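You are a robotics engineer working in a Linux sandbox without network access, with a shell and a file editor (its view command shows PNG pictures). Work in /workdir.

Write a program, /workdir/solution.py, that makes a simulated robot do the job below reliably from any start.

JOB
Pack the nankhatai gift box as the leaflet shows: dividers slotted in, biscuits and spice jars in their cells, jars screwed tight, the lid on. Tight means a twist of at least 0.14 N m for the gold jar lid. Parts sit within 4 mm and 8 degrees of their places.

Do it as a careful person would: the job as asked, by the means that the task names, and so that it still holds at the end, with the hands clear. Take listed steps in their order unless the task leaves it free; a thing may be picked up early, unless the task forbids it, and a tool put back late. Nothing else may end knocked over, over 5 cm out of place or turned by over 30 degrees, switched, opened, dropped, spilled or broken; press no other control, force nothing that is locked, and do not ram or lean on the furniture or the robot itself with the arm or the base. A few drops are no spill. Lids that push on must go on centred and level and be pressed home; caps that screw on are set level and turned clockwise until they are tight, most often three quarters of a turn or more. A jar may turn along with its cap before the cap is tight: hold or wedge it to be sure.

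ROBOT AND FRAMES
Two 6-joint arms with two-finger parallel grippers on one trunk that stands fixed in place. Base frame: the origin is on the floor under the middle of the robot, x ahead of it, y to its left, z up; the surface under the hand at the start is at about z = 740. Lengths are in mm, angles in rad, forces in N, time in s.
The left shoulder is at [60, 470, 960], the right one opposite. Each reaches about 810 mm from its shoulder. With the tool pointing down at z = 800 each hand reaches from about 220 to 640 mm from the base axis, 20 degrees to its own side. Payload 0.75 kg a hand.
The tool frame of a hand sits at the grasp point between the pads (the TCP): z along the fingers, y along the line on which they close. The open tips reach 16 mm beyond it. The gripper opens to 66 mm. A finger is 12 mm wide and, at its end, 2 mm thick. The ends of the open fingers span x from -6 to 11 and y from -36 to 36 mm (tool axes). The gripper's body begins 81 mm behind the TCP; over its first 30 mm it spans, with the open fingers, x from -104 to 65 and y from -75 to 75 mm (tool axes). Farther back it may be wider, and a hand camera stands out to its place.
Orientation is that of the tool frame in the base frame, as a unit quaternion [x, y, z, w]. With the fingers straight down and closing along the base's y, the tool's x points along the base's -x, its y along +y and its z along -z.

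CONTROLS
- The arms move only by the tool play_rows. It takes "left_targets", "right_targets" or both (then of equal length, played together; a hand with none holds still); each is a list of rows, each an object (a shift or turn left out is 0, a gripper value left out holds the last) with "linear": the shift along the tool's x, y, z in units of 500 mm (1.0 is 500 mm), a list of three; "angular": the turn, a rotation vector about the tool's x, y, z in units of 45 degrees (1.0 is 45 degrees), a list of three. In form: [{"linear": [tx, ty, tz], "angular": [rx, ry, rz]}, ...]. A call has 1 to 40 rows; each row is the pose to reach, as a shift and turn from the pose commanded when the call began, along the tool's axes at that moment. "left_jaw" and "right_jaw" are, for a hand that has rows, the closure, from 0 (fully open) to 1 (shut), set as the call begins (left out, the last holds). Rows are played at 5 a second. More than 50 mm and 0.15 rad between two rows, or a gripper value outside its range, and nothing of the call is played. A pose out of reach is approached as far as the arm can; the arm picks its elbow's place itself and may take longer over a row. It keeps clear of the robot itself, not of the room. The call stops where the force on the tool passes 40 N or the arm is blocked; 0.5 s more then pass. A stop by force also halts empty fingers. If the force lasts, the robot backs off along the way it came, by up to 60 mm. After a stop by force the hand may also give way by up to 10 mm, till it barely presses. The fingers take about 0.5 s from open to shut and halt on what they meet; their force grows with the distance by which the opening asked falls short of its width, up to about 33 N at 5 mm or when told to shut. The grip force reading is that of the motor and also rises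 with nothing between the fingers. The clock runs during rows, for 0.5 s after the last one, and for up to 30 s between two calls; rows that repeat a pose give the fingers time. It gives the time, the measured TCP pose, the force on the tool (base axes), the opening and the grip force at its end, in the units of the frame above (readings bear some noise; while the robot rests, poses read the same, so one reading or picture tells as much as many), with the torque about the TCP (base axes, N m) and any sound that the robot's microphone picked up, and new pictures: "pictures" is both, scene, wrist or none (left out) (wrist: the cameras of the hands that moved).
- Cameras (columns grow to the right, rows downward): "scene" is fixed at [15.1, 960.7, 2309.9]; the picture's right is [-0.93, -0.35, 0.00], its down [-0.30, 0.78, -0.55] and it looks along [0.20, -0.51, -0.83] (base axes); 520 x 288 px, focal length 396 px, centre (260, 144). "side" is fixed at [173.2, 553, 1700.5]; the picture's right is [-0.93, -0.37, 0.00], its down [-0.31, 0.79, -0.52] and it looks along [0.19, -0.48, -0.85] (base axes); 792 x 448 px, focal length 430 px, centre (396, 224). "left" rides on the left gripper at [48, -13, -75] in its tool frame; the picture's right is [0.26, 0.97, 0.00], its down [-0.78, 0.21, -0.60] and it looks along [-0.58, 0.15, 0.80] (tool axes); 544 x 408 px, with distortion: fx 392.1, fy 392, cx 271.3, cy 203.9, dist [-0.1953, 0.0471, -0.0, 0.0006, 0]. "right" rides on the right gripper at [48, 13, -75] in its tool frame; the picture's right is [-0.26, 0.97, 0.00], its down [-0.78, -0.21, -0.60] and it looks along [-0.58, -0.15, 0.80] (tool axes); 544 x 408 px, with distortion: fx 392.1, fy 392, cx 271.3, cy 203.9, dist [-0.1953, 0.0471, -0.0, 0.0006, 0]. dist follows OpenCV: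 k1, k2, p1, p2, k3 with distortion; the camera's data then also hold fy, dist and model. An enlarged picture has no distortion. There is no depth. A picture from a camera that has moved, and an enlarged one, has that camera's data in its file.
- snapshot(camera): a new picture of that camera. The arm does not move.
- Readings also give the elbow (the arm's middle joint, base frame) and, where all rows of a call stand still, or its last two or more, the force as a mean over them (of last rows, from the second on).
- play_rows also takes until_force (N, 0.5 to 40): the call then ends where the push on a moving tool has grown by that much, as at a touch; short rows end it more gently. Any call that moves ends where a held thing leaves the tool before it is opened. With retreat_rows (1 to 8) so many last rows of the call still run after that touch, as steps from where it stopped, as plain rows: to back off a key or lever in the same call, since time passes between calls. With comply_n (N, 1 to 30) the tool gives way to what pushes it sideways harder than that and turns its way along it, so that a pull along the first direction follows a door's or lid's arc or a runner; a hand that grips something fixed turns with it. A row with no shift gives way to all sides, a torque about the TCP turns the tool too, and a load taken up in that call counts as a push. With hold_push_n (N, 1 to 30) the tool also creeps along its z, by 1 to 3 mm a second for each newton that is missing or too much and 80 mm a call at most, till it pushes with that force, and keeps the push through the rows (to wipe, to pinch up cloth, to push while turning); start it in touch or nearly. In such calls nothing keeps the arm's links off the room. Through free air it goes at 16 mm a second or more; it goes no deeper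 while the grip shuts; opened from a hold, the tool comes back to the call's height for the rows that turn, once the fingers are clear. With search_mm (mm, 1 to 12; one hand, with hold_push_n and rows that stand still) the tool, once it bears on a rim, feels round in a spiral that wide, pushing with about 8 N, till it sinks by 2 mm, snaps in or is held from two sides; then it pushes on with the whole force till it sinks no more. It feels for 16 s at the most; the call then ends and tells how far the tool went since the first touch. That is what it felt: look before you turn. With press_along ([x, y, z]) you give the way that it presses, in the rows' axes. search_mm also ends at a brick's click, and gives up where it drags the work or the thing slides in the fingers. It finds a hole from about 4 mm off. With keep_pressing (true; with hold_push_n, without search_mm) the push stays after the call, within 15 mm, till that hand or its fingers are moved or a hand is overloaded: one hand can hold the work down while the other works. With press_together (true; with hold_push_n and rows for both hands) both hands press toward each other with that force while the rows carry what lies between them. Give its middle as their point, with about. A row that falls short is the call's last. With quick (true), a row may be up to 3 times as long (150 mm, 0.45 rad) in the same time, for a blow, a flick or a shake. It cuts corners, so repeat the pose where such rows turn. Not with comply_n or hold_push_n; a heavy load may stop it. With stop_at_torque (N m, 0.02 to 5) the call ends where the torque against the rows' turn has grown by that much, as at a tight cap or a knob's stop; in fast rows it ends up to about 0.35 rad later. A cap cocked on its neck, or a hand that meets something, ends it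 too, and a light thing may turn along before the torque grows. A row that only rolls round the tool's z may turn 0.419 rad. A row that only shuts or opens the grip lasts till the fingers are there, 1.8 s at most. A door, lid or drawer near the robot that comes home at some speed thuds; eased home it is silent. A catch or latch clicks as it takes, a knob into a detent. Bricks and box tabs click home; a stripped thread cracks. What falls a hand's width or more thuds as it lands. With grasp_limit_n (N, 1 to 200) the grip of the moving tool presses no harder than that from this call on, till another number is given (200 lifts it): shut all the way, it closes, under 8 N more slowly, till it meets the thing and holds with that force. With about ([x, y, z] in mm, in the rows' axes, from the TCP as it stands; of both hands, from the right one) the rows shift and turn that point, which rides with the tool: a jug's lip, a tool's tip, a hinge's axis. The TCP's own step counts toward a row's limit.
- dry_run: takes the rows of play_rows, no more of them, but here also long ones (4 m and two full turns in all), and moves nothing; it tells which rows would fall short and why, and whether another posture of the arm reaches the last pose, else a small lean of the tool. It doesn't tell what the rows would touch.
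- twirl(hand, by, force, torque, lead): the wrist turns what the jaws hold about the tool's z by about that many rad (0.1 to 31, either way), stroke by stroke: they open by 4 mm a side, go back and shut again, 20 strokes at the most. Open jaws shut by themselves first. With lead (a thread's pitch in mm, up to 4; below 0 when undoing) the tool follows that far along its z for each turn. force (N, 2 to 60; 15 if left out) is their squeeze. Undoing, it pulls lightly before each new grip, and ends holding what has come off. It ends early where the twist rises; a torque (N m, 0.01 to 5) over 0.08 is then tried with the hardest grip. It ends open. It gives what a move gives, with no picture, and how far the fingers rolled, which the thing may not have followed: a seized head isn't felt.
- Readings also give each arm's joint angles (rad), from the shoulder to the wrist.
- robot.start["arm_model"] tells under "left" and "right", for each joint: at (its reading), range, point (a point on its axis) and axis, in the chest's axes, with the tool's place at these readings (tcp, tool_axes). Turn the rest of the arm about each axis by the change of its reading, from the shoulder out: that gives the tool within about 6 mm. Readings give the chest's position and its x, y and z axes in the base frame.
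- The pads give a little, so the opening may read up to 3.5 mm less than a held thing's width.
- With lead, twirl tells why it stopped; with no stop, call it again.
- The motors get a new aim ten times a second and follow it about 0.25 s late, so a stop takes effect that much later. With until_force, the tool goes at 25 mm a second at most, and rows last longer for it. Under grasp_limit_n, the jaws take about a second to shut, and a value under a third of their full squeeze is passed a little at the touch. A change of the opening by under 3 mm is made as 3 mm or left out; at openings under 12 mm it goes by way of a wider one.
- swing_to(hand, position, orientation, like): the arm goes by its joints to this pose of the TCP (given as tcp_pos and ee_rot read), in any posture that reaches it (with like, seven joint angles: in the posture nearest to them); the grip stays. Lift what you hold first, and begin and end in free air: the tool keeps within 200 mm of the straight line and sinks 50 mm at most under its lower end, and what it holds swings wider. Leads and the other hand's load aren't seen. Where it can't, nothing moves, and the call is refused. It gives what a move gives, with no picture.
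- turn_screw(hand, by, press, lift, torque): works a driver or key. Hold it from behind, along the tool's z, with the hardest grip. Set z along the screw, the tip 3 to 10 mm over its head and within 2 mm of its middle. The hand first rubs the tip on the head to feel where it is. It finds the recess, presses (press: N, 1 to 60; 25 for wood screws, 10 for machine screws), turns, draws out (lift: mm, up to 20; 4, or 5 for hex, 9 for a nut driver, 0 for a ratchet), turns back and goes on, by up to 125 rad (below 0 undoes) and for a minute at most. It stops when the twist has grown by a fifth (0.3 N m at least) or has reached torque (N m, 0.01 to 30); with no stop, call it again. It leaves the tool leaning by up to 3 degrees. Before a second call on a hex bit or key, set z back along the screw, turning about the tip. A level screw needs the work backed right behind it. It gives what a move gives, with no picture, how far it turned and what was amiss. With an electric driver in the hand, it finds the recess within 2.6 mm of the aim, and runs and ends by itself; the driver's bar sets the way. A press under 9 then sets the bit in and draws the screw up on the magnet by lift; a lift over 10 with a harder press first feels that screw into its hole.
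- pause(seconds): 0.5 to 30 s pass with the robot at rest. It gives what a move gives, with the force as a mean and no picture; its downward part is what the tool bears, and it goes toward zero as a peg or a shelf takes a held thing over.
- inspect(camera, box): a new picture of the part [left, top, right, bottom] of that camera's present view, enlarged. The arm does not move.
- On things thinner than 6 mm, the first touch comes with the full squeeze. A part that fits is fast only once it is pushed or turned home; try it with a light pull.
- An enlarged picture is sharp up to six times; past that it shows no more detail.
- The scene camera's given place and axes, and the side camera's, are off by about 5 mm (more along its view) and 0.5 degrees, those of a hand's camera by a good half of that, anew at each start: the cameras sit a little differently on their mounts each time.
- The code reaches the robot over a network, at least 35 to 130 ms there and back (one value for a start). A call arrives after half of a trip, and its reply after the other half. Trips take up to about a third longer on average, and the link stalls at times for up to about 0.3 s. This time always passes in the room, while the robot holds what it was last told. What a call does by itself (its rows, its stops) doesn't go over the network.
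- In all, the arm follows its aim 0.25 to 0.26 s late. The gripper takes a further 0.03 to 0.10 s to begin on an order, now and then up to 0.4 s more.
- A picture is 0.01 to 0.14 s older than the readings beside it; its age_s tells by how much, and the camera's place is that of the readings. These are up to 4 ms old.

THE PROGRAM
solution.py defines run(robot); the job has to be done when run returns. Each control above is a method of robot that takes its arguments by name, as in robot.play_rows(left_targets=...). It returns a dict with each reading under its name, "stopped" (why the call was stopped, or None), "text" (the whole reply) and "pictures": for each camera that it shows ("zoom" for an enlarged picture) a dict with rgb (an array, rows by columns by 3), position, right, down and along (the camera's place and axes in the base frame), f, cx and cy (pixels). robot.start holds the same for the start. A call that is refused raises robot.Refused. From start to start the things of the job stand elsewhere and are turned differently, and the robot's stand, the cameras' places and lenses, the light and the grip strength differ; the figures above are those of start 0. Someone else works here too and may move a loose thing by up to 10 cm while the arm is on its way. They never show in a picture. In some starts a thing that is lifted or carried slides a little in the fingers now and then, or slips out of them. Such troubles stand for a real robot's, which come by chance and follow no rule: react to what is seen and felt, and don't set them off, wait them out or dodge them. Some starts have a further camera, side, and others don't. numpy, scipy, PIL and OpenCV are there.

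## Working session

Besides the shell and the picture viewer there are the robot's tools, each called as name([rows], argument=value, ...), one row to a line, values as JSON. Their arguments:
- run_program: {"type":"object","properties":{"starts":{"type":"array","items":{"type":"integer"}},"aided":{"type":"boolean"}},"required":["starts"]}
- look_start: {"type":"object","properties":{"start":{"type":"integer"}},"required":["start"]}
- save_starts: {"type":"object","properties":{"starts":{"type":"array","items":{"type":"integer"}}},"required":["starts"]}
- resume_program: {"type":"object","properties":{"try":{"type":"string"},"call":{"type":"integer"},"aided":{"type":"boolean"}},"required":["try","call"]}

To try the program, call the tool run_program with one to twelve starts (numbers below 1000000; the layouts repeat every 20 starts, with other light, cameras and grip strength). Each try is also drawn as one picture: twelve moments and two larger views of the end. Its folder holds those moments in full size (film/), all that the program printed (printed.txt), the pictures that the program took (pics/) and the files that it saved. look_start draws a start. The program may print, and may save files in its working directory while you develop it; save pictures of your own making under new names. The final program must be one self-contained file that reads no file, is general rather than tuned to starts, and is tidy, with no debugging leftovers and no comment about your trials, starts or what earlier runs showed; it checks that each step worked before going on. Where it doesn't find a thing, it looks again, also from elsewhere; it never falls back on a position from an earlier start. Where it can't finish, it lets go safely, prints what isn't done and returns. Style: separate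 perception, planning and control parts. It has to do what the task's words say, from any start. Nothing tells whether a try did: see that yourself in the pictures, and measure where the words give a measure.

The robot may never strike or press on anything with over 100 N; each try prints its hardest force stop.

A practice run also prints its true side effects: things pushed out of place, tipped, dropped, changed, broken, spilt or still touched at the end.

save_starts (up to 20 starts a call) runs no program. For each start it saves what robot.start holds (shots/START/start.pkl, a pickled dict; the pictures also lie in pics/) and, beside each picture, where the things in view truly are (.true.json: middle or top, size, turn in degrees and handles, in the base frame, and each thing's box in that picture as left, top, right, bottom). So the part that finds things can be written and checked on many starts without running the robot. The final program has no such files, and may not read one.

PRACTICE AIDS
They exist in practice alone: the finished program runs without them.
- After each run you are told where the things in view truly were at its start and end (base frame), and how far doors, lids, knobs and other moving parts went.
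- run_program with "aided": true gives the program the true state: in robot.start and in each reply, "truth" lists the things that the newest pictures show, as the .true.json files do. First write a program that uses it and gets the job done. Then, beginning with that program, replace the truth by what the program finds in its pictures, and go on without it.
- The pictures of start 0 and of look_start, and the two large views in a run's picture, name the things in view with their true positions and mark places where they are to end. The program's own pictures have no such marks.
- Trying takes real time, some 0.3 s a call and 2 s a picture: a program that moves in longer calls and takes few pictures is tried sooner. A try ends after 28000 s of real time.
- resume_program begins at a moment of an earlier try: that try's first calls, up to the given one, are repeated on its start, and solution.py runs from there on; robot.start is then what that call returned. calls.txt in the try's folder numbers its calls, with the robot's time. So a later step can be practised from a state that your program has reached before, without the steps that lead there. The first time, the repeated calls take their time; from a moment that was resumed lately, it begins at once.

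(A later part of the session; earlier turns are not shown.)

```bash
cd /workdir; cat src/i_*.py
```

```text
# =============================================================================
# Control: looking about
# =============================================================================

class Scout:
    """Moves the hands, one at a time, and keeps the scene up to date with their cameras."""
    ROUGHLY = [20, 20, 15, 0.1, 0.1, 0.1]
    CALIBRATION_VIEWS = [(420, 10, 0, 0), (320, 10, 0, 0), (230, 25, 0, 0), (400, 40, 0, 0), (250, 15, 25, 40),
                         (250, 20, 0, 90), (250, 15, -25, -40), (250, 20, 0, -90), (350, 30, -20, -30),
                         (350, 30, 20, 30)]
    SURVEY_AIMS = [(330, 60), (470, 60), (610, 60), (610, 270), (470, 270), (330, 270),
                   (330, 480), (470, 480), (610, 480)]

    def __init__(self, robot):
        self.scene = Scene()
        self.arms = left, right = Arm(robot, "left"), Arm(robot, "right")
        left.other, right.other = right, left
        self.models = [arm.model for arm in self.arms]

    def travel(self, arm, target, opening=None):
        points, thing = hand_points(opening or arm.gap), arm.load and arm.load.thing
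        if thing:
            points = np.vstack([points] + [block.faces(10) for block in thing.shape.blocks(inverse(arm.load.hold))])
        arm.follow(route(arm.model, arm.tool, target, points, self.scene.obstacles(thing)), opening=opening)

    def park(self, arm):
        if norm(difference(arm.tool, arm.rest)[:3]) > 80:
            self.travel(arm, arm.rest)

    def go(self, arm, target, opening=None):
        self.park(arm.other)
        self.travel(arm, target, opening)

    def look(self, arm, target, *wishes, **more):
        tool = viewpoint(arm.model, self.scene.obstacles(), np.array(target, float), *wishes, **more)
        if tool is None:
            raise Trouble(f"the {arm.side} hand has no place to look from")
        self.go(arm, tool, None if arm.load else Arm.OPEN)
        return arm.picture()

    def look_over(self, arm, middle, aside=0):
        """A picture of the whole box or lid."""
        return self.look(arm, middle - 45 * rot_z(heading(arm.model, middle))[:, 0], 320, -12, aside)

    def nearest_arm(self, point):
        return min(self.arms, key=lambda arm: norm(point - arm.kinematics.shoulder) + 1000 * bool(arm.load))

    def calibrate(self):
        """Each hand looks at the box from many sides; all begins anew if the box moves meanwhile."""
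        for aim in ((500, 0), (420, 120), (420, -80), (500, 0), (350, 0)):
            rough = search_box(self.look(self.arms[0], aim + (TABLE,), 450, 10), self.ROUGHLY, UPRIGHT_READING)
            if rough and self.calibrate_on(Calibration(self.models, rough.pose)):
                return
        raise Trouble("the box is not to be found")

    def calibrate_on(self, calibration):
        for arm in self.arms:
            floors, misses = [], 0
            for view in self.CALIBRATION_VIEWS:
                floor = self.sight_box(arm, calibration, view)
                floors += [] if floor is None else [floor]
                misses += floor is None
                if misses == 3:
                    return False
            arm.cast += np.median(np.vstack(floors), 0) - WHITE
        self.scene.box = calibration.box
        return any(self.sight_box(self.arms[0], calibration, view) is not None for view in self.CALIBRATION_VIEWS[1:3])

    def sight_box(self, arm, calibration, view):
        """Adds a view to the calibration and gives the tones of the box's floor in it; None if it is of no use."""
        picture = self.look(arm, calibration.box[:3, 3], *view)
        fit = fit_outline([picture], box_outline, calibration.box, self.ROUGHLY, (30, 20, 12, 6, 3, 2))
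        if not fit.good(0.6, 80):
            fit = search_box(picture, self.ROUGHLY, calibration.box)
        if fit and fit.good(0.6, 80) and calibration.add(arm.model, arm.joints, picture, fit):
            return floor_tones(picture, fit.pose)
        return None

    def survey(self, out=-10):
        """Pictures of the whole table."""
        return [self.look(arm, (x, y * np.sign(arm.rest[1, 3]), TABLE + 10), 390, out, facing=0)
                for arm in self.arms for x, y in self.SURVEY_AIMS]

    def explore(self):
        self.calibrate()
        pictures = self.survey()
        self.find_box(self.arms[1])
        self.scene.edges, self.scene.fixtures = find_surroundings(pictures, self.scene.box)
        self.scene.take_stock(pictures)
        if not self.knows_all():
            self.scene.take_stock(self.survey(out=12))

    def knows_all(self):
        return not any(self.scene.missing(kind) for kind in KINDS)

    def follow_traces(self):
        """Looks for what has gone missing around the places where it last was."""
        while self.scene.traces:
            trace = self.scene.traces.pop()
            for out, aside in ((-10, 0), (10, 20), (10, -20)):
                if not self.knows_all():
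                    self.scene.take_stock([self.look(self.nearest_arm(trace), trace, 340, out, aside)])

    def find_box(self, arm):
        """A picture of the box, which is searched for if it isn't where it was."""
        for aside in (0, 20, -20):
            picture = self.look_over(arm, self.scene.box[:3, 3] + BOX_RIM * EZ, aside)
            if self.scene.refit_box(picture, leeway=40):
                return picture
            wide = self.look(arm, self.scene.box[:3, 3], 450, 0, aside)
            fit = search_box(wide, [20, 20, 2, 0.01, 0.01, 0.1], self.scene.box)
            if fit:
                self.scene.move_box(fit.pose)
        raise Trouble("the box is not to be found")

    def look_closely(self, arm, thing, aside=0):
        if thing.shape in DIVIDERS:
            facing = heading(arm.model, thing.middle)
            facing += wrapped(yaw_of(thing.pose) + np.pi / 2 - facing, np.pi)
            return self.look(arm, thing.middle, 260, 8, aside, facing=facing)
        if thing.shape is LID:
            return self.look_over(arm, thing.middle, aside)
        return self.look(arm, thing.middle, 190, 8 if thing.shape is CAP else -12, aside)

    def locate(self, arm, thing):
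        """Finds a loose thing again from close by."""
        scene = self.scene
        for aside in (0, 22):
            picture = self.look_closely(arm, thing, aside)
            fit = fit_resting([picture], thing.shape, flat_pose(*thing.middle, yaw_of(thing.pose)),
                              scene.supports(thing.shape, thing.middle), scene.screens_near(thing))
            if thing.shape.is_clear(fit):
                thing.pose = fit.pose
                return
        scene.lose(thing)
        raise Trouble(f"the {thing.kind.name} is no longer where it was")

    def measure(self, arm, thing, aside=0):
        """A close picture of a packed thing, by which it and the box are brought up to date."""
        picture = self.look_closely(arm, thing, aside)
        self.scene.refit_box(picture)
        return picture, self.scene.refit(thing, picture, thing.play)

    def check_box(self, arm, new=None):
        """Looks into the box. What isn't in its place on a closer look counts as loose again."""
        scene, overview = self.scene, self.find_box(arm)
        for thing in scene.packed():
            if thing.shape in DIVIDERS and thing is not new:
                continue
            for aside in (None, 0, 18):
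                if aside is None:
                    picture, fit = overview, scene.refit(thing, overview, thing.play)
                else:
                    picture, fit = self.measure(arm, thing, aside)
                is_there = thing.shape.is_clear(fit) if thing.shape in DIVIDERS else scene.shows(picture, thing)
                if (is_there or thing is not new) and scene.is_in_place(thing):
                    break
            else:
                print(f"The {thing.kind.name} isn't in its place.")
                thing.packed = None


# =============================================================================
# Control: the job
# =============================================================================

class Packer(Scout):
    """Works through the leaflet's steps; after any trouble it looks again and takes up the work anew."""
    PATIENCE = 14
    TIGHT = 0.18        # N m, with a margin over what is asked for
    FULL_THREAD = 5.5   # rad; a cap that feels tight sooner is tried once more

    def work(self):
        self.explore()
        setbacks = 0
        while self.scene.to_do() and setbacks < self.PATIENCE:
            count = len(self.scene.to_do())
            try:
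                self.do(easiest_step(self.models, self.scene))
            except Trouble as trouble:
                print(f"Trouble: {trouble}.")
                self.recover()
            setbacks += len(self.scene.to_do()) >= count

    def do(self, step):
        scene = self.scene
        if step.kind is None:
            self.bring_box(step)
            return self.tighten(step)
        for out in (-10, 12):
            if not scene.loose(step.kind):
                scene.take_stock(self.survey(out))
        thing = choose_thing(self.models, scene, step)
        if thing is None:
            raise Trouble(f"no {step.kind.name} is to be found")
        self.bring_box(step, [take_option(model, scene, thing) for model in self.models])
        arm = min(self.arms, key=lambda arm: plan_grasp(arm.model, scene, thing, step)[0])
        if step.jar:
            self.measure(arm, scene.packed_for(step.jar))
        self.locate(arm, thing)
        self.take(arm, thing, step)
        self.put(arm, step)
        return self.check_lid(arm, thing) if thing.shape is LID else self.check_part(arm, thing, step)

    def bring_box(self, step, options=None):
        """Slides the box to where the step can be done well."""
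        for _ in range(3):
            free = [arm.model for arm in self.arms if not arm.load]
            slide = plan_slide(self.models, free, self.scene, step, options)
            if slide is None:
                return
            self.slide_box(self.arms[self.models.index(slide.model)], slide)

    def slide_box(self, arm, slide):
        scene = self.scene
        self.find_box(arm)
        if norm(difference(scene.box, slide.path[0])[:3]) > 6:
            return
        self.go(arm, shifted(scene.box @ slide.hold, 28 * EZ), WALL_GRIP.opening)
        arm.move(scene.box @ slide.hold)
        arm.shut(WALL_GRIP)
        hold = inverse(scene.box) @ arm.tool
        tools = [arm.tool] + list(slide.path[1:] @ hold)
        try:
            arm.follow([q for a, b in zip(tools, tools[1:]) for q in line(arm.model, a, b, 8)], touch=True)
        finally:
            scene.move_box(arm.tool @ inverse(hold))
        arm.relax()
        arm.open(WALL_GRIP.release)
        arm.rise(45)
        self.check_box(arm)

    def take(self, arm, thing, step):
        scene, grip = self.scene, GRIPS[thing.shape]
        above = (thing.shape.top - grip.tips + 14) * EZ
        for _ in range(3):
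            cost, grasp = plan_grasp(arm.model, scene, thing, step)
            if not np.isfinite(cost):
                raise Trouble(f"the {thing.kind.name} is out of reach")
            before = thing.pose
            self.go(arm, thing.pose @ shifted(grasp, above), opening_for(scene, thing))
            lean = 0.015 + 0.4 * tilt_of(thing.pose)
            if not thing.shape.is_clear(scene.refit(thing, arm.picture(), [2.5, 2.5, 1.5, lean, lean, 0.04])):
                self.locate(arm, thing)
            elif is_slight(difference(thing.pose, before), 4, 5 * DEG):
                break
        else:
            raise Trouble(f"the {thing.kind.name} isn't seen clearly")
        arm.move(thing.pose @ shifted(grasp, (thing.shape.top - grip.tips + 3) * EZ))
        arm.move(thing.pose @ grasp, step=6)
        arm.shut(grip)
        arm.load = Load(thing, pinched(inverse(thing.pose) @ arm.tool, grasp), thing.pose)
        arm.rise(24)

    def put(self, arm, step):
        thing = arm.load.thing
        for attempt in range(5):
            place = self.line_up(arm, step)
            if self.lower(arm, place) < GRIPS[thing.shape].slack + 0.4 * attempt:
                break
            print(f"The {thing.kind.name} has caught on something.")
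            arm.relax()
            arm.rise(24)
            if step.jar:
                self.measure(arm.other, self.scene.packed_for(step.jar))
        else:
            raise Trouble(f"the {thing.kind.name} won't go in")
        self.let_go(arm)
        thing.pose, thing.packed = flat_pose(*thing.pose[:2, 3], place[2, 3], yaw_of(thing.pose)), step

    def line_up(self, arm, step):
        """Brings the held thing over its place, sees both in one picture and gives that place."""
        scene, load = self.scene, arm.load
        grip, trust = GRIPS[load.thing.shape], {}
        for _ in range(6):
            cost, place = plan_place(arm.model, scene, load.thing, step, load.hold)
            if not np.isfinite(cost):
                raise Trouble(f"the place of the {load.thing.kind.name} is out of reach")
            target = shifted(scene.box @ place, grip.hover * EZ) @ load.hold
            self.go(arm, target)
            if not arm.holds(grip):
                raise Trouble(f"the {load.thing.kind.name} has slipped out")
            picture = arm.picture()
            load.hold = refit_hold(picture, arm.tool, load.thing.shape, load.hold)
            if not scene.refit_box(picture, **trust):
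                self.find_box(arm.other)
                trust = {"leeway": 8, "weakest": -1}
                self.bring_box(step, [Option(arm.model, load.hold[None], load.hold[None], np.zeros(1))])
            elif is_slight(difference(shifted(scene.box @ place, grip.hover * EZ) @ load.hold, target), 4, 3 * DEG):
                return scene.box @ place
        raise Trouble(f"the {load.thing.kind.name} can't be lined up")

    @staticmethod
    def lower(arm, place):
        """Lowers the held thing, seats it and gives the height over its place at which it has come to rest."""
        thing, hold = arm.load.thing, arm.load.hold
        grip = GRIPS[thing.shape]

        def height():
            return (thing.pose - place)[2, 3]

        def tool_at(level):
            return shifted(place, level * EZ) @ hold

        arm.reach(tool_at(grip.entry + 4))
        for level in sorted({max(grip.entry - 10, grip.drop), grip.drop}, reverse=True):
            arm.move(tool_at(level), step=4, touch=True)
            if height() > level + 6.5:
                arm.wiggle(tool_at(height() - 7))
                arm.move(tool_at(level), step=4, touch=True)
            if height() > level + 6.5:
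                return np.inf
        if grip.press:
            arm.press(tool_at(0), grip.press)
            if height() > grip.slack:
                arm.wiggle(tool_at(height() - 3))
            arm.press(tool_at(0), grip.press)
        return height()

    @staticmethod
    def let_go(arm):
        shape = arm.load.thing.shape
        arm.relax()
        arm.open(GRIPS[shape].release)
        arm.rise(shape.top - GRIPS[shape].tips + 12)

    def check_part(self, arm, thing, step):
        self.check_box(arm, thing)
        if step.jar and thing.packed:
            jar = self.scene.packed_for(step.jar)
            jar.shape, jar.pose = CLOSED_JAR, shifted(jar.pose, (thing.pose - jar.pose)[:3, 3] * [1, 1, 0])
            self.scene.things.remove(thing)

    def check_lid(self, arm, lid):
        self.locate(arm, lid)
        if not self.scene.is_in_place(lid):
            lid.packed = None

    def tighten(self, step):
        """Screws a cap down, stroke by stroke; the jar's corners wedge in its cell and hold it."""
        scene, grip = self.scene, TWIST_GRIP
        jar = scene.packed_for(step.jar)
        arm = min(self.arms, key=lambda arm: twist_costs(arm.model, scene.box, step))
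        above = (grip.tips + FINGER[0, 0]) * EZ
        self.go(arm, wound_up(arm.model, apply(jar.pose, above + 25 * EZ)), grip.opening)
        picture = arm.picture()
        is_seen = scene.refit_box(picture)
        cap = Thing(JAR_CAP, jar.pose @ pose(CAP_SET_ON * EZ))
        if not (is_seen and CAP.is_clear(scene.refit(cap, picture, [2.5, 2.5, 1.5, 0.01, 0.01, 0.01], jar))):
            raise Trouble(f"the lid of the {jar.kind.name} isn't where it was")
        axis = apply(scene.box @ step.jar.place, above)
        point, turned, was_stiff = np.r_[cap.pose[:2, 3], axis[2]], 0.0, False
        for _ in range(5):
            arm.move(wound_up(arm.model, point), step=6)
            arm.shut(grip)
            is_stiff = self.stroke(arm, axis)
            arm.relax()
            turned += arm.joints[5] + ROLL_LIMIT
            if is_stiff and (was_stiff or turned > self.FULL_THREAD):
                jar.shape = TIGHT_JAR
                arm.follow([arm.joints - WEDGE_TURN * Arm.ROLL], touch=True)
                arm.relax()
                break
            point, was_stiff = np.r_[arm.tool[:2, 3], axis[2] - 1], is_stiff
            arm.open(grip.release)
            arm.follow([np.r_[arm.joints[:5], -ROLL_LIMIT]])
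        jar.pose = flat_pose(*arm.tool[:2, 3], jar.pose[2, 3], yaw_of(scene.box))
        arm.open(grip.release)
        arm.rise(25)
        self.check_box(arm)

    def stroke(self, arm, axis):
        """Rolls the wrist clockwise round the axis; True once the cap feels tight.

        The hand presses harder as the twist grows, so that the box doesn't turn. The stroke ends
        early where the fingers slip round the cap or slide down it.
        """
        target, twists = wound_up(arm.model, axis), [0.0] * 16
        while arm.joints[5] < ROLL_LIMIT - 0.2 and arm.tool[2, 3] > axis[2] - 4.5 and min(twists[-16:]) < 0.07:
            arm.press(target, TWIST_GRIP.press + 15 * max(twists[-1], 0), 0.3 if twists[-1] < 0.045 else 0.07)
            twists.append(arm.twist())
            if min(twists[-2:]) > self.TIGHT + 0.05 or np.median(twists[-6:]) > self.TIGHT:
                return True
        return False

    def free_hands(self):
        """Puts back what is held, lets go and rises."""
        for arm in self.arms:
            load = arm.load
            arm.relax()
            if load and arm.holds(GRIPS[load.thing.shape]):
                self.go(arm, shifted(load.origin, 30 * EZ) @ load.hold)
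                arm.move(load.origin @ load.hold, step=5, touch=True)
                self.let_go(arm)
                continue
            if load:
                fallen = load.thing.pose
                load.thing.pose = flat_pose(*fallen[:2, 3], load.origin[2, 3], yaw_of(fallen))
            arm.open(min(arm.gap + 10, Arm.OPEN))
            if arm.tool[2, 3] < TABLE + 110:
                arm.rise(50)

    def recover(self):
        try:
            self.free_hands()
            self.check_box(self.nearest_arm(self.scene.box[:3, 3]))
            self.follow_traces()
        except Trouble as trouble:
            print(f"More trouble: {trouble}.")


def run(robot):
    packer = Packer(robot)
    try:
        packer.work()
    except Trouble as trouble:
        print(f"Giving up: {trouble}.")
    try:
        if any(arm.load for arm in packer.arms):
            packer.free_hands()
        for arm in packer.arms:
            packer.park(arm)
    except Trouble as trouble:
        print(f"The hands aren't clear: {trouble}.")
    left = [step.name for step in packer.scene.to_do()]
    print("Not done: " + "; ".join(left) + "." if left else "The box is packed and closed.")
```

```bash
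cd /workdir; cat src/g_*.py src/h_*.py
```

```text
# =============================================================================
# Planning: grips, and what a pose of the hand costs
# =============================================================================

@dataclass
class Grip:
    """How a part is held and put in its place."""
    tips: float         # height of the fingertips over the part's foot
    width: float        # of the part between the pads
    opening: float      # of the hand on its way to the part
    release: float      # the opening that lets it go
    force: float
    entry: float = 21   # the height over its place at which it may first touch something
    press: float = 0    # the push that seats it
    slack: float = 4    # how high over its place it may seem to be when it is seated
    hover: float = 36   # the height over its place at which it is lined up
    drop: float = 0     # the height over its place to which it is lowered without pressing
    offsets: tuple = (0,)
    yaws: tuple = (0,)
    leans: tuple = (0,)


DIVIDER_GRIP = Grip(9, 2.5, 20, 14, 200, press=8, slack=6.5, offsets=(0, -15, 15, -41, 41, -73, 73),
                    leans=np.arange(-24, 25, 4) * DEG)
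JAR_GRIP = Grip(23, 46, 64, 53, 20, press=1.5)
GRIPS = {LONG: DIVIDER_GRIP, SHORT: DIVIDER_GRIP, JAR: JAR_GRIP, CLOSED_JAR: JAR_GRIP,
         TIGHT_JAR: Grip(39, 42, 54, 54, 200, press=1.5, yaws=(0, np.pi / 4)),
         CAP: Grip(3, 42, 60, 52, 200, entry=6.5, press=2.5, slack=2, hover=24, drop=2),
         BISCUIT: Grip(14, 49, 62, 53, 4, slack=5.5, drop=2.5),
         LID: Grip(60, 24, 45, 45, 200, press=18, slack=3, hover=60, yaws=np.arange(0, 180, 15) * DEG)}
WALL_GRIP = Grip(BOX_RIM - 12, 8, 20, 18, 25)
TWIST_GRIP = Grip(40, 42, 54, 54, 200, press=4.5)
ROLL_LIMIT = 2.85
WEDGE_TURN = 17.5 * DEG     # how far a jar turns before its corners wedge in its cell
TILTS = np.arange(-36, 37, 6) * DEG

HAND_BODY = np.vstack([block.faces(16) for block in (
    Block(pose((56, 0, -83)), np.array([9, 28, 10])), Block(pose((0, 0, -93)), np.array([28, 72, 12])),
    Block(pose((-67, 0, -119)), np.array([37, 35, 16])), Block(pose((0, 0, -170)), np.array([42, 42, 30])))])


def hand_points(opening):
    levels = (16, 12, 8, 3, -3, -10, -18, -28, -38, -50, -70)
    return np.vstack([finger_points(opening, sign, levels, 4) for sign in (-1, 1)] + [HAND_BODY])


def hold_at(tips, yaw, tilt):
    """Tool poses with the fingers' ends over these points, tilted about the line on which they close."""
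    rotation = rot_z(yaw) @ rot_y(-tilt) @ TOOL_DOWN
    rise = PAD_HALF * (np.cos(tilt) + abs(np.sin(tilt)))
    return pose(tips + np.multiply.outer(rise, EZ) - rotation @ PAD, rotation)


def strain(model, tools):
    """A hand does fine work best upright and with its elbow well bent; out of reach costs infinity."""
    q = model.joints(tools)
    low, high = model.kinematics.limits.T
    cost = (tilt_of(tools) / (22 * DEG)) ** 2 + (np.maximum(1.0 - q[..., 2], 0) / 0.27) ** 2 + 0.02 * q[..., 5] ** 2
    return np.where(np.all((q > low + 0.1) & (q < high - 0.1), -1) & (q[..., 2] > 0.36), cost, np.inf)


def clearances(tools, points, blocks):
    """The least distance of these points of the tool from each block that is near, for each pose."""
    placed = apply_each(tools, points)
    near = [block for block in blocks if block.distance(tools[:, :3, 3]).min() < norm(points).max() + 30]
    return np.stack([block.distance(placed).min(-1) for block in near] + [np.full(len(tools), 99.0)], -1)


def effort(model, tools, opening, blocks, room=5.0):
    """The strain of each pose, and more where the hand has less than this room."""
    cost = strain(model, tools)
    worth = cost < cost.min() + 12
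    if blocks and worth.any():
        lack = np.maximum(room - clearances(tools[worth], hand_points(opening), blocks), 0)
        cost[worth] += ((lack / (0.5 * room)) ** 2).sum(-1)
    return np.where(worth, cost, np.inf)


# =============================================================================
# Planning: where to look from, and the way there
# =============================================================================

ROW_TURN = 0.11
SIGHT = unit(np.array([0, -0.27, 1]))   # in the camera's axes: the part of the picture that the fingers leave free


def heading(model, point):
    away = point - model.kinematics.shoulder
    return np.arctan2(away[1], away[0])


def viewpoint(model, blocks, target, distance, out=0, aside=0, roll=0, facing=None):
    """The tool pose nearest to these wishes (in degrees) from which the camera has the target in view."""
    outward = rot_z(heading(model, target))
    wish = ((outward if facing is None else rot_z(facing))
            @ rot_y(-out * DEG) @ rot_x(aside * DEG) @ rot_z(roll * DEG) @ TOOL_DOWN)
    more_out, farther = grid(range(0, 60, 4), (1, 1.1, 1.2, 1.35, 1.5, 1.8, 2.2)).T
    rotation = outward @ rot_y(-more_out * DEG) @ outward.T @ wish
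    seen = apply(model.mount, np.outer(distance * farther, SIGHT))
    tools = pose(target - np.einsum("nij,nj->ni", rotation, seen), rotation)
    cost = (more_out / 15 + 4 * (farther - 1) + 1e-3 * strain(model, tools) + 2 * (model.joints(tools)[:, 2] < 0.5)
            + np.maximum(25 - clearances(tools, hand_points(66), blocks).min(-1), 0))
    return tools[cost.argmin()] if cost.min() < 20 else None


def line(model, a, b, step):
    """Joint angles along the straight way between two true poses."""
    change = difference(b, a)
    count = int(np.ceil(max(norm(change[:3]) / step, norm(change[3:]) / ROW_TURN, 1e-3)))
    return [model.joints(nudged(a, change * k / count)) for k in range(1, count + 1)]


def sweep(kinematics, a, b, step=35.0, angle=ROW_TURN):
    """Joint angles along the straight way between two sets of joint angles."""
    change = np.diff(kinematics.forward(np.linspace(a, b, 21)), axis=0)
    shift, turned = norm(change[:, :3, 3]).max(), norm(change[:, :3, :3].reshape(-1, 9)).max() / np.sqrt(2)
    return list(np.linspace(a, b, 1 + int(np.ceil(20 * max(shift / step, turned / angle, 1e-3))))[1:])


def route(model, start, target, points, blocks):
    """Joint angles of a way up, across and down on which these points of the tool keep clear."""
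    far = norm(target[:2, 3] - start[:2, 3]) > 120
    ways = []
    for floor in np.arange(72 if far else 0, 260, 18) + TABLE:
        up, over = (shifted(tool, max(0, floor - apply(tool, points)[:, 2].min()) * EZ) for tool in (start, target))
        across = sweep(model.kinematics, model.joints(up), model.joints(over))
        room = clearances(model.tool(np.array([model.joints(up)] + across)), points, blocks).min()
        ways.append((min(room, 12) - 0.01 * floor, up, over, across))
        if room > 12:
            break
    _, up, over, across = max(ways, key=lambda way: way[0])
    rise = line(model, start, up, 25) + [model.joints(up)] if up[2, 3] > start[2, 3] + 1 else []
    fall = [model.joints(over)] + line(model, over, target, 15) if over[2, 3] > target[2, 3] + 1 else []
    return rise + across + fall


# =============================================================================
# Planning: how to take a part and how to put it in
# =============================================================================

@dataclass
class Option:
    """The ways in which one hand can take a part: as it will hold it, as it takes it, and what that costs."""
    model: HandModel
    holds: np.ndarray
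    grasps: np.ndarray
    costs: np.ndarray


def opening_for(scene, thing):
    return GRIPS[thing.shape].release if scene.is_inside(thing) else GRIPS[thing.shape].opening


def take_option(model, scene, thing, roughly=False):
    """A divider at the edge of reach may be taken by a hand that leans; it straightens as it comes free."""
    grip, blocks = GRIPS[thing.shape], [] if roughly else scene.obstacles(thing)
    offset, yaw, tilt = grid(grip.offsets, grip.yaws, TILTS).T
    holds = hold_at(np.outer(offset, EX) + grip.tips * EZ, yaw, tilt)
    leans, pivot = np.array(grip.leans, float), pose((grip.tips + PAD_HALF) * EZ)
    changes = (pivot @ pose(rotation=rot_x(leans)) @ inverse(pivot))[:, None] @ thing.shape.alike
    grasps = changes.reshape(-1, 4, 4) @ holds[:, None]
    costs = (effort(model, thing.pose @ grasps, opening_for(scene, thing), blocks) + (offset[:, None] / 70) ** 2
             + np.repeat(abs(leans) / (5 * DEG), thing.shape.turns))
    keep = np.isfinite(costs.min(1))
    return Option(model, holds[keep], grasps[np.arange(len(holds)), costs.argmin(1)][keep], costs.min(1)[keep])


def choose_thing(models, scene, step):
    """The loose part for this step: one that lies amiss in the box, else the easiest to take."""
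    def cost(thing):
        options = [take_option(model, scene, thing) for model in models]
        amiss = norm((scene.in_box(thing) - step.place)[:2, 3]) / 100 - 100 if scene.is_inside(thing) else 0
        return min(option.costs.min(initial=np.inf) for option in options) + amiss
    return min(scene.loose(step.kind), key=cost, default=None)


def placing_effort(model, scene, thing, step, holds):
    grip = GRIPS[thing.shape]
    tools = scene.box @ shifted(scene.place_for(step), grip.drop * EZ) @ thing.shape.alike @ holds[:, None]
    return effort(model, tools, grip.release, scene.obstacles(thing), room=3.5)


def plan_grasp(model, scene, thing, step):
    """The cost of the best way for this hand to pack the thing, and the tool's pose on the thing."""
    option = take_option(model, scene, thing)
    if not len(option.costs):
        return np.inf, None
    costs = option.costs + placing_effort(model, scene, thing, step, option.holds).min(1)
    return costs.min(), option.grasps[costs.argmin()]


def plan_place(model, scene, thing, step, hold):
    """The cost of the best way to put in the thing as it is held, and its pose in the box then."""
    costs = placing_effort(model, scene, thing, step, hold[None])[0]
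    return costs.min(), scene.place_for(step) @ thing.shape.alike[costs.argmin()]


def wound_up(model, point):
    """The upright tool pose at this point from which the wrist can roll farthest clockwise."""
    return model.tool(np.r_[model.joints(pose(point, TOOL_DOWN))[:5], -ROLL_LIMIT])


def twist_costs(model, boxes, step):
    return 2 * strain(model, pose((boxes @ step.place)[..., :3, 3] + PAD[2] * EZ, TOOL_DOWN))


# =============================================================================
# Planning: where to slide the box so that the hands reach into it
# =============================================================================

class BoxMap:
    """The places (x, y, yaw) to which the box can be slid, and the shortest way to each that keeps clear."""
    AXES = np.arange(270, 700, 10), np.arange(-250, 251, 5), np.arange(-180, 180, 10) * DEG
    STRIDE = np.array([10, 5, 17])

    def __init__(self, scene):
        self.start = np.r_[scene.box[:2, 3], yaw_of(scene.box)]
        cells = grid(*self.AXES)
        overhang = beyond_table(scene.edges, cells) + 100
        room = self.room(scene, cells)
        first = (norm(cells[:, :2] - self.start[:2]) + 100 * abs(wrapped(cells[:, 2] - self.start[2]))).argmin()
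        usable = (room > min(5, room[first] - 2)) & (overhang < max(30, overhang[first] + 1))
        self.cells, room, overhang = cells[usable], room[usable], overhang[usable]
        number = np.where(usable, np.cumsum(usable) - 1, -1)
        nodes = np.pad(number.reshape([len(axis) for axis in self.AXES]), [(1, 1), (1, 1), (0, 0)], constant_values=-1)
        links = []
        for move in grid(*[(-1, 0, 1)] * 3):
            other = np.roll(nodes, move.astype(int), (0, 1, 2))
            a, b = (side[(nodes >= 0) & (other >= 0)] for side in (nodes, other))
            links.append([norm(move * self.STRIDE) * (1 + np.maximum(14 - room[b], 0) / 4), a, b])
        length, a, b = np.concatenate(links, 1)
        graph = sparse.csr_matrix((length, (a.astype(int), b.astype(int))), (len(room), len(room)))
        length, self.previous = sparse.csgraph.dijkstra(graph, indices=number[first], return_predecessors=True)
        self.goals = np.flatnonzero(np.isfinite(length) & (room > 9) & (self.cells[:, 0] < 560)
                                    & ((room < 16) | (self.cells[:, 1] % 20 == 0)))
        self.places = flat_pose(*self.cells[self.goals, :2].T, TABLE, self.cells[self.goals, 2])
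        self.drawback = ((np.maximum(overhang, 0) / 50) ** 2 + length / 800)[self.goals]

    @staticmethod
    def room(scene, cells):
        """The distance of the box's foot from everything else, at each of these places."""
        corner, step = np.array([100.0, -420.0]), 2.0
        spots = np.stack(np.broadcast_arrays(*np.ogrid[100:860:step, -420:420:step], TABLE), -1)
        blocks = scene.fixtures + [thing.blocks()[0] for thing in scene.loose() if not scene.is_inside(thing)]
        free = np.min([block.aside(spots) for block in blocks] + [np.full(spots.shape[:2], 99.0)], 0)
        foot = box_blocks(np.eye(4))[0].faces(15)
        foot = foot[(foot[:, 2] < 1) & np.any(abs(foot[:, :2]) > BOX_FOOT - 1, 1)]
        room, rotations = np.inf, rot_z(cells[:, 2])[:, :2]
        for point in foot:
            x, y = np.rint((cells[:, :2] + rotations @ point - corner) / step).astype(int).T
            room = np.minimum(room, free[x, y])
        return room

    def path(self, goal):
        """Poses of the box on its way to one of the places."""
        nodes = [self.goals[goal]]
        while self.previous[nodes[-1]] >= 0:
            nodes.append(self.previous[nodes[-1]])
        way = np.vstack([self.start, self.cells[nodes[-2::-1] or nodes]])
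        way[:, 2] = np.unwrap(way[:, 2])
        for _ in range(2):
            way[1:-1] = (way[:-2] + 2 * way[1:-1] + way[2:]) / 4
        return flat_pose(way[:, 0], way[:, 1], TABLE, way[:, 2])


def step_costs(models, scene, step, boxes, options=None):
    """What a step would cost with the box at each of these places."""
    if step.kind is None:
        return np.min([twist_costs(model, boxes, step) for model in models], 0)
    if options is None:
        options = [take_option(model, scene, thing, True) for model in models for thing in scene.loose(step.kind)]
    least = min((option.costs.min(initial=np.inf) for option in options), default=np.inf)
    places = step.place @ step.kind.shape.alike[::1 + step.kind.shape.turns // 12]
    best, tried = np.full(len(boxes), np.inf), set()
    for option in sorted(options, key=lambda option: option.costs.min(initial=np.inf)):
        for hold, cost in zip(option.holds, option.costs):
            key = (option.model, hold.tobytes())
            if cost < least + 2.5 and key not in tried:
                tried.add(key)
                best = np.minimum(best, cost - least + strain(option.model, boxes[:, None] @ (places @ hold)).min(1))
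    return best


def easiest_step(models, scene):
    """Of the steps that the leaflet allows now, the one that suits the box's place best."""
    steps = [step for step in scene.to_do() if step.stage == scene.to_do()[0].stage]
    return min(steps, key=lambda step: step_costs(models, scene, step, scene.box[None])[0])


def wall_holds():
    holds = []
    for axis, normal, along in walls():
        offset, yaw, tilt = grid(range(-72, 73, 12), np.array([0.5, -0.5] if axis == 0 else [0, 1]) * np.pi,
                                 np.array([-20, 0, 20]) * DEG).T
        middle = normal * (BOX_OUTER[axis] + BOX_INNER[axis]) / 2 + WALL_GRIP.tips * EZ
        holds.append(hold_at(middle + np.outer(offset, along), yaw, tilt))
    return np.concatenate(holds)


@dataclass
class Slide:
    model: HandModel
    hold: np.ndarray    # the tool's pose on the box's wall
    path: np.ndarray    # the box's poses


def plan_slide(models, free_models, scene, step, options=None):
    """A slide of the box that eases this step and the next ones by enough to be worth it, or None."""
    if step_costs(models, scene, step, scene.box[None], options)[0] < 0.8:
        return None
    box_map = BoxMap(scene)
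    boxes = np.concatenate([box_map.places, scene.box[None]])
    costs = np.minimum(step_costs(models, scene, step, boxes, options), 30 + norm(boxes[:, :2, 3]) / 50)
    for count, later in enumerate([other for other in scene.to_do() if other is not step][:6], 1):
        costs += 0.8 ** count * np.minimum(step_costs(models, scene, later, boxes), 2.5)
    gain = costs[-1] - costs[:-1] - box_map.drawback - 0.8
    yaws = box_map.cells[box_map.goals, 2]
    goals = [goal for yaw in np.unique(yaws) for goal in np.argsort(-gain * (yaws == yaw))[:4]
             if gain[goal] > 0 and yaws[goal] == yaw]
    holds, slides = wall_holds(), []
    for model in free_models if goals else ():
        first = effort(model, scene.box @ holds, WALL_GRIP.opening, scene.obstacles(), room=4.0)
        best = np.argsort(first)[:60]
        for goal in goals:
            path = box_map.path(goal)
            tools = path @ holds[best, None]
            jumps = abs(np.diff(model.joints(tools)[..., 5], axis=1)).max(1) > 1
            worth = gain[goal] - 0.25 * (first[best] + strain(model, tools).max(1)) - 99 * jumps
            slides += [(worth[k], Slide(model, holds[best[k]], path)) for k in np.argsort(-worth)[:3] if worth[k] > 0]
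    outside = scene.fixtures + [block for thing in scene.loose() if not scene.is_inside(thing)
                                for block in thing.blocks()]
    for _, slide in sorted(slides, key=lambda slide: -slide[0]):
        if clearances(slide.path @ slide.hold, hand_points(WALL_GRIP.opening), outside).min() > 4:
            return slide
    return None


# =============================================================================
# Control: one arm
# =============================================================================

class Trouble(Exception):
    """Something is not as it should be, so the step has to be begun anew."""


@dataclass
class Load:
    thing: Thing
    hold: np.ndarray    # the tool's pose on the thing
    origin: np.ndarray  # where the thing was taken from


class Arm:
    """Moves one hand to true poses, making up for the sag and the friction of its joints."""
    OPEN = 66.0
    STICKINESS = 0.8
    STIFFNESS = np.array([180, 180, 180, 20, 20, 7])
    REVERSAL = np.array([0.7, 0.7, 1.5, 2, 2, 2]) / 1000
    ROLL = np.eye(6)[5]

    def __init__(self, robot, side):
        self.robot, self.side, self.other = robot, side, None
        self.kinematics = Kinematics(robot.start, side)
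        self.load = None
        self.read(robot.start)
        self.model = HandModel(self.kinematics, self.reading, robot.start["pictures"][side])
        self.rest = pose((300, 450 * np.sign(self.kinematics.shoulder[1]), 1000), TOOL_DOWN)
        self.cast = np.zeros(3, np.float32)
        self.drag = np.zeros(6)
        self.command = self.joints + self.lag(self.joints, self.drag)

    def read(self, reply):
        self.reading = pose(reply[self.side + "_tcp_pos"],
                            Rotation.from_quat(reply[self.side + "_ee_rot"]).as_matrix())
        self.joints = self.kinematics.inverse(self.reading)
        self.gap = reply[self.side + "_finger_gap"]
        self.torque = np.array(reply[self.side + "_torque"])
        if self.load:
            self.load.thing.pose = self.tool @ inverse(self.load.hold)

    def call(self, targets, opening=None, **options):
        options[self.side + "_targets"] = [{"linear": (step[:3, 3] / 500).tolist(),
                                            "angular": (rotvec(step) / (np.pi / 4)).tolist()} for step in targets]
        if opening is not None:
            options[self.side + "_jaw"] = float(np.clip(1 - opening / self.OPEN, 0, 1))
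        try:
            reply = self.robot.play_rows(**options)
        except self.robot.Refused as refusal:
            raise Trouble(f"the {self.side} arm refused to move: {refusal}") from refusal
        self.read(reply)
        self.other.read(reply)
        if reply["stopped"]:
            self.command = self.joints.copy()
            raise Trouble(f"the {self.side} arm stopped: {reply['stopped']}")

    @property
    def tool(self):
        return self.model.tool(self.joints)

    def lag(self, q, drag):
        """Command less reading for each joint; drag is +1 or -1 by the way that it last moved."""
        upper, fore = np.sin(q[1] + self.kinematics.crank), np.sin(q[1] + q[2])
        hand = 0.2 * (fore * np.cos(q[4]) + np.cos(q[1] + q[2]) * np.sin(q[4]) * np.cos(q[3]))
        sag = np.array([0, -14 * upper - 12 * fore - 29 * hand, -7 * fore + 4 * hand, 0, -13 * hand, 0])
        friction = np.array([2.2, 8 + 9 * abs(upper) + 5 * hand, 5.4, 2.8, 3.2, 2.2])
        return (sag + drag * friction * self.STICKINESS) / 1000

    def play(self, commands, opening=None, hold=1):
        """Sends joint commands as rows."""
        rows = [self.command]
        for command in commands:
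            rows += sweep(self.kinematics, rows[-1], command, 46.0, 0.14)
        rows = np.array(rows[1:] + rows[-1:] * hold)
        for part in np.array_split(rows, np.ceil(len(rows) / 40)):
            self.call(inverse(self.kinematics.forward(self.command)) @ self.kinematics.forward(part), opening)
            self.command = part[-1]

    def follow(self, path, touch=False, **options):
        """Plays a path of joint angles. With touch, a lag at its end counts as contact, not as drift."""
        before, commands = self.joints, []
        for previous, q in zip([self.joints] + path, path):
            self.drag = np.clip(self.drag + (q - previous) / self.REVERSAL, -1, 1)
            commands.append(q + self.lag(q, self.drag))
        self.play(commands, **options)
        if not touch:
            self.settle(before)

    def settle(self, before):
        """Takes the arm's place in free air as the new base of the friction model."""
        sag = self.lag(self.joints, 0)
        held = np.clip((self.command - self.joints - sag) / (self.lag(self.joints, 1) - sag), -1, 1)
        self.drag = np.where(abs(self.joints - before) > 0.003, self.drag, held)
        self.command = self.joints + self.lag(self.joints, self.drag)

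    def move(self, target, step=8.0, **options):
        self.follow(line(self.model, self.tool, target, step), **options)

    def reach(self, target):
        """Moves to the target, and once more if the hand has come to rest beside it."""
        for _ in range(3):
            self.move(target, step=5)
            if norm((self.tool - target)[:2, 3]) < 1.0:
                break

    def wiggle(self, target):
        """Circles round the target, so that an edge that has caught can find its way."""
        ways = np.vstack([1.2 * RADIAL[::6], 2.2 * RADIAL[::6], [0 * EX]])
        self.follow(list(self.model.joints(shifted(target, ways))), touch=True)

    def rise(self, height):
        self.move(shifted(self.tool, height * EZ), step=6.0)

    def press(self, target, force, roll=0.0):
        """Bears down on what the hand touches, straight over the target, and rolls the wrist on by this much."""
        over = shifted(target, (self.tool - target)[2, 3] * EZ)
        q, lower = self.model.joints(shifted(over, np.outer([0, -3], EZ)))
        self.drag = np.clip(self.drag + (lower - q) / self.REVERSAL, -1, 1)
        heights = self.kinematics.forward(q + 1e-3 * np.eye(7, 6))[:, 2, 3]
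        command = q + self.lag(q, self.drag) - force * (heights[:6] - heights[6]) / self.STIFFNESS
        self.play([np.r_[command[:5], self.command[5] + roll]], hold=2)

    def relax(self):
        """Stops pushing, so that the hand won't spring away when it lets go."""
        self.drag = np.zeros(6)
        self.play([self.joints + self.lag(self.joints, 0)])

    def shut(self, grip):
        self.call([np.eye(4)], 0, grasp_limit_n=grip.force)
        if not self.holds(grip):
            raise Trouble(f"the {self.side} hand has shut to {self.gap} mm instead of {grip.width} mm")

    def holds(self, grip):
        return max(grip.width - 4.5, 0.3 * grip.width) < self.gap < grip.width + 2

    def open(self, opening):
        self.load = None
        self.call([np.eye(4)], opening)

    def picture(self):
        shot = self.robot.snapshot(camera=self.side)["pictures"][self.side]
        picture = Picture(shot, self.tool @ self.model.mount, self.cast)
        for sign in (-1, 1):
            picture.hide(apply(self.tool, finger_points(self.gap, sign)))
        return picture

    def twist(self):
        """The clockwise torque that the wrist puts on what it holds, beyond its own friction."""
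        return (self.STIFFNESS[5] * (self.command[5] - self.joints[5] - 0.008) + self.torque[2] - 0.03) / 2
```

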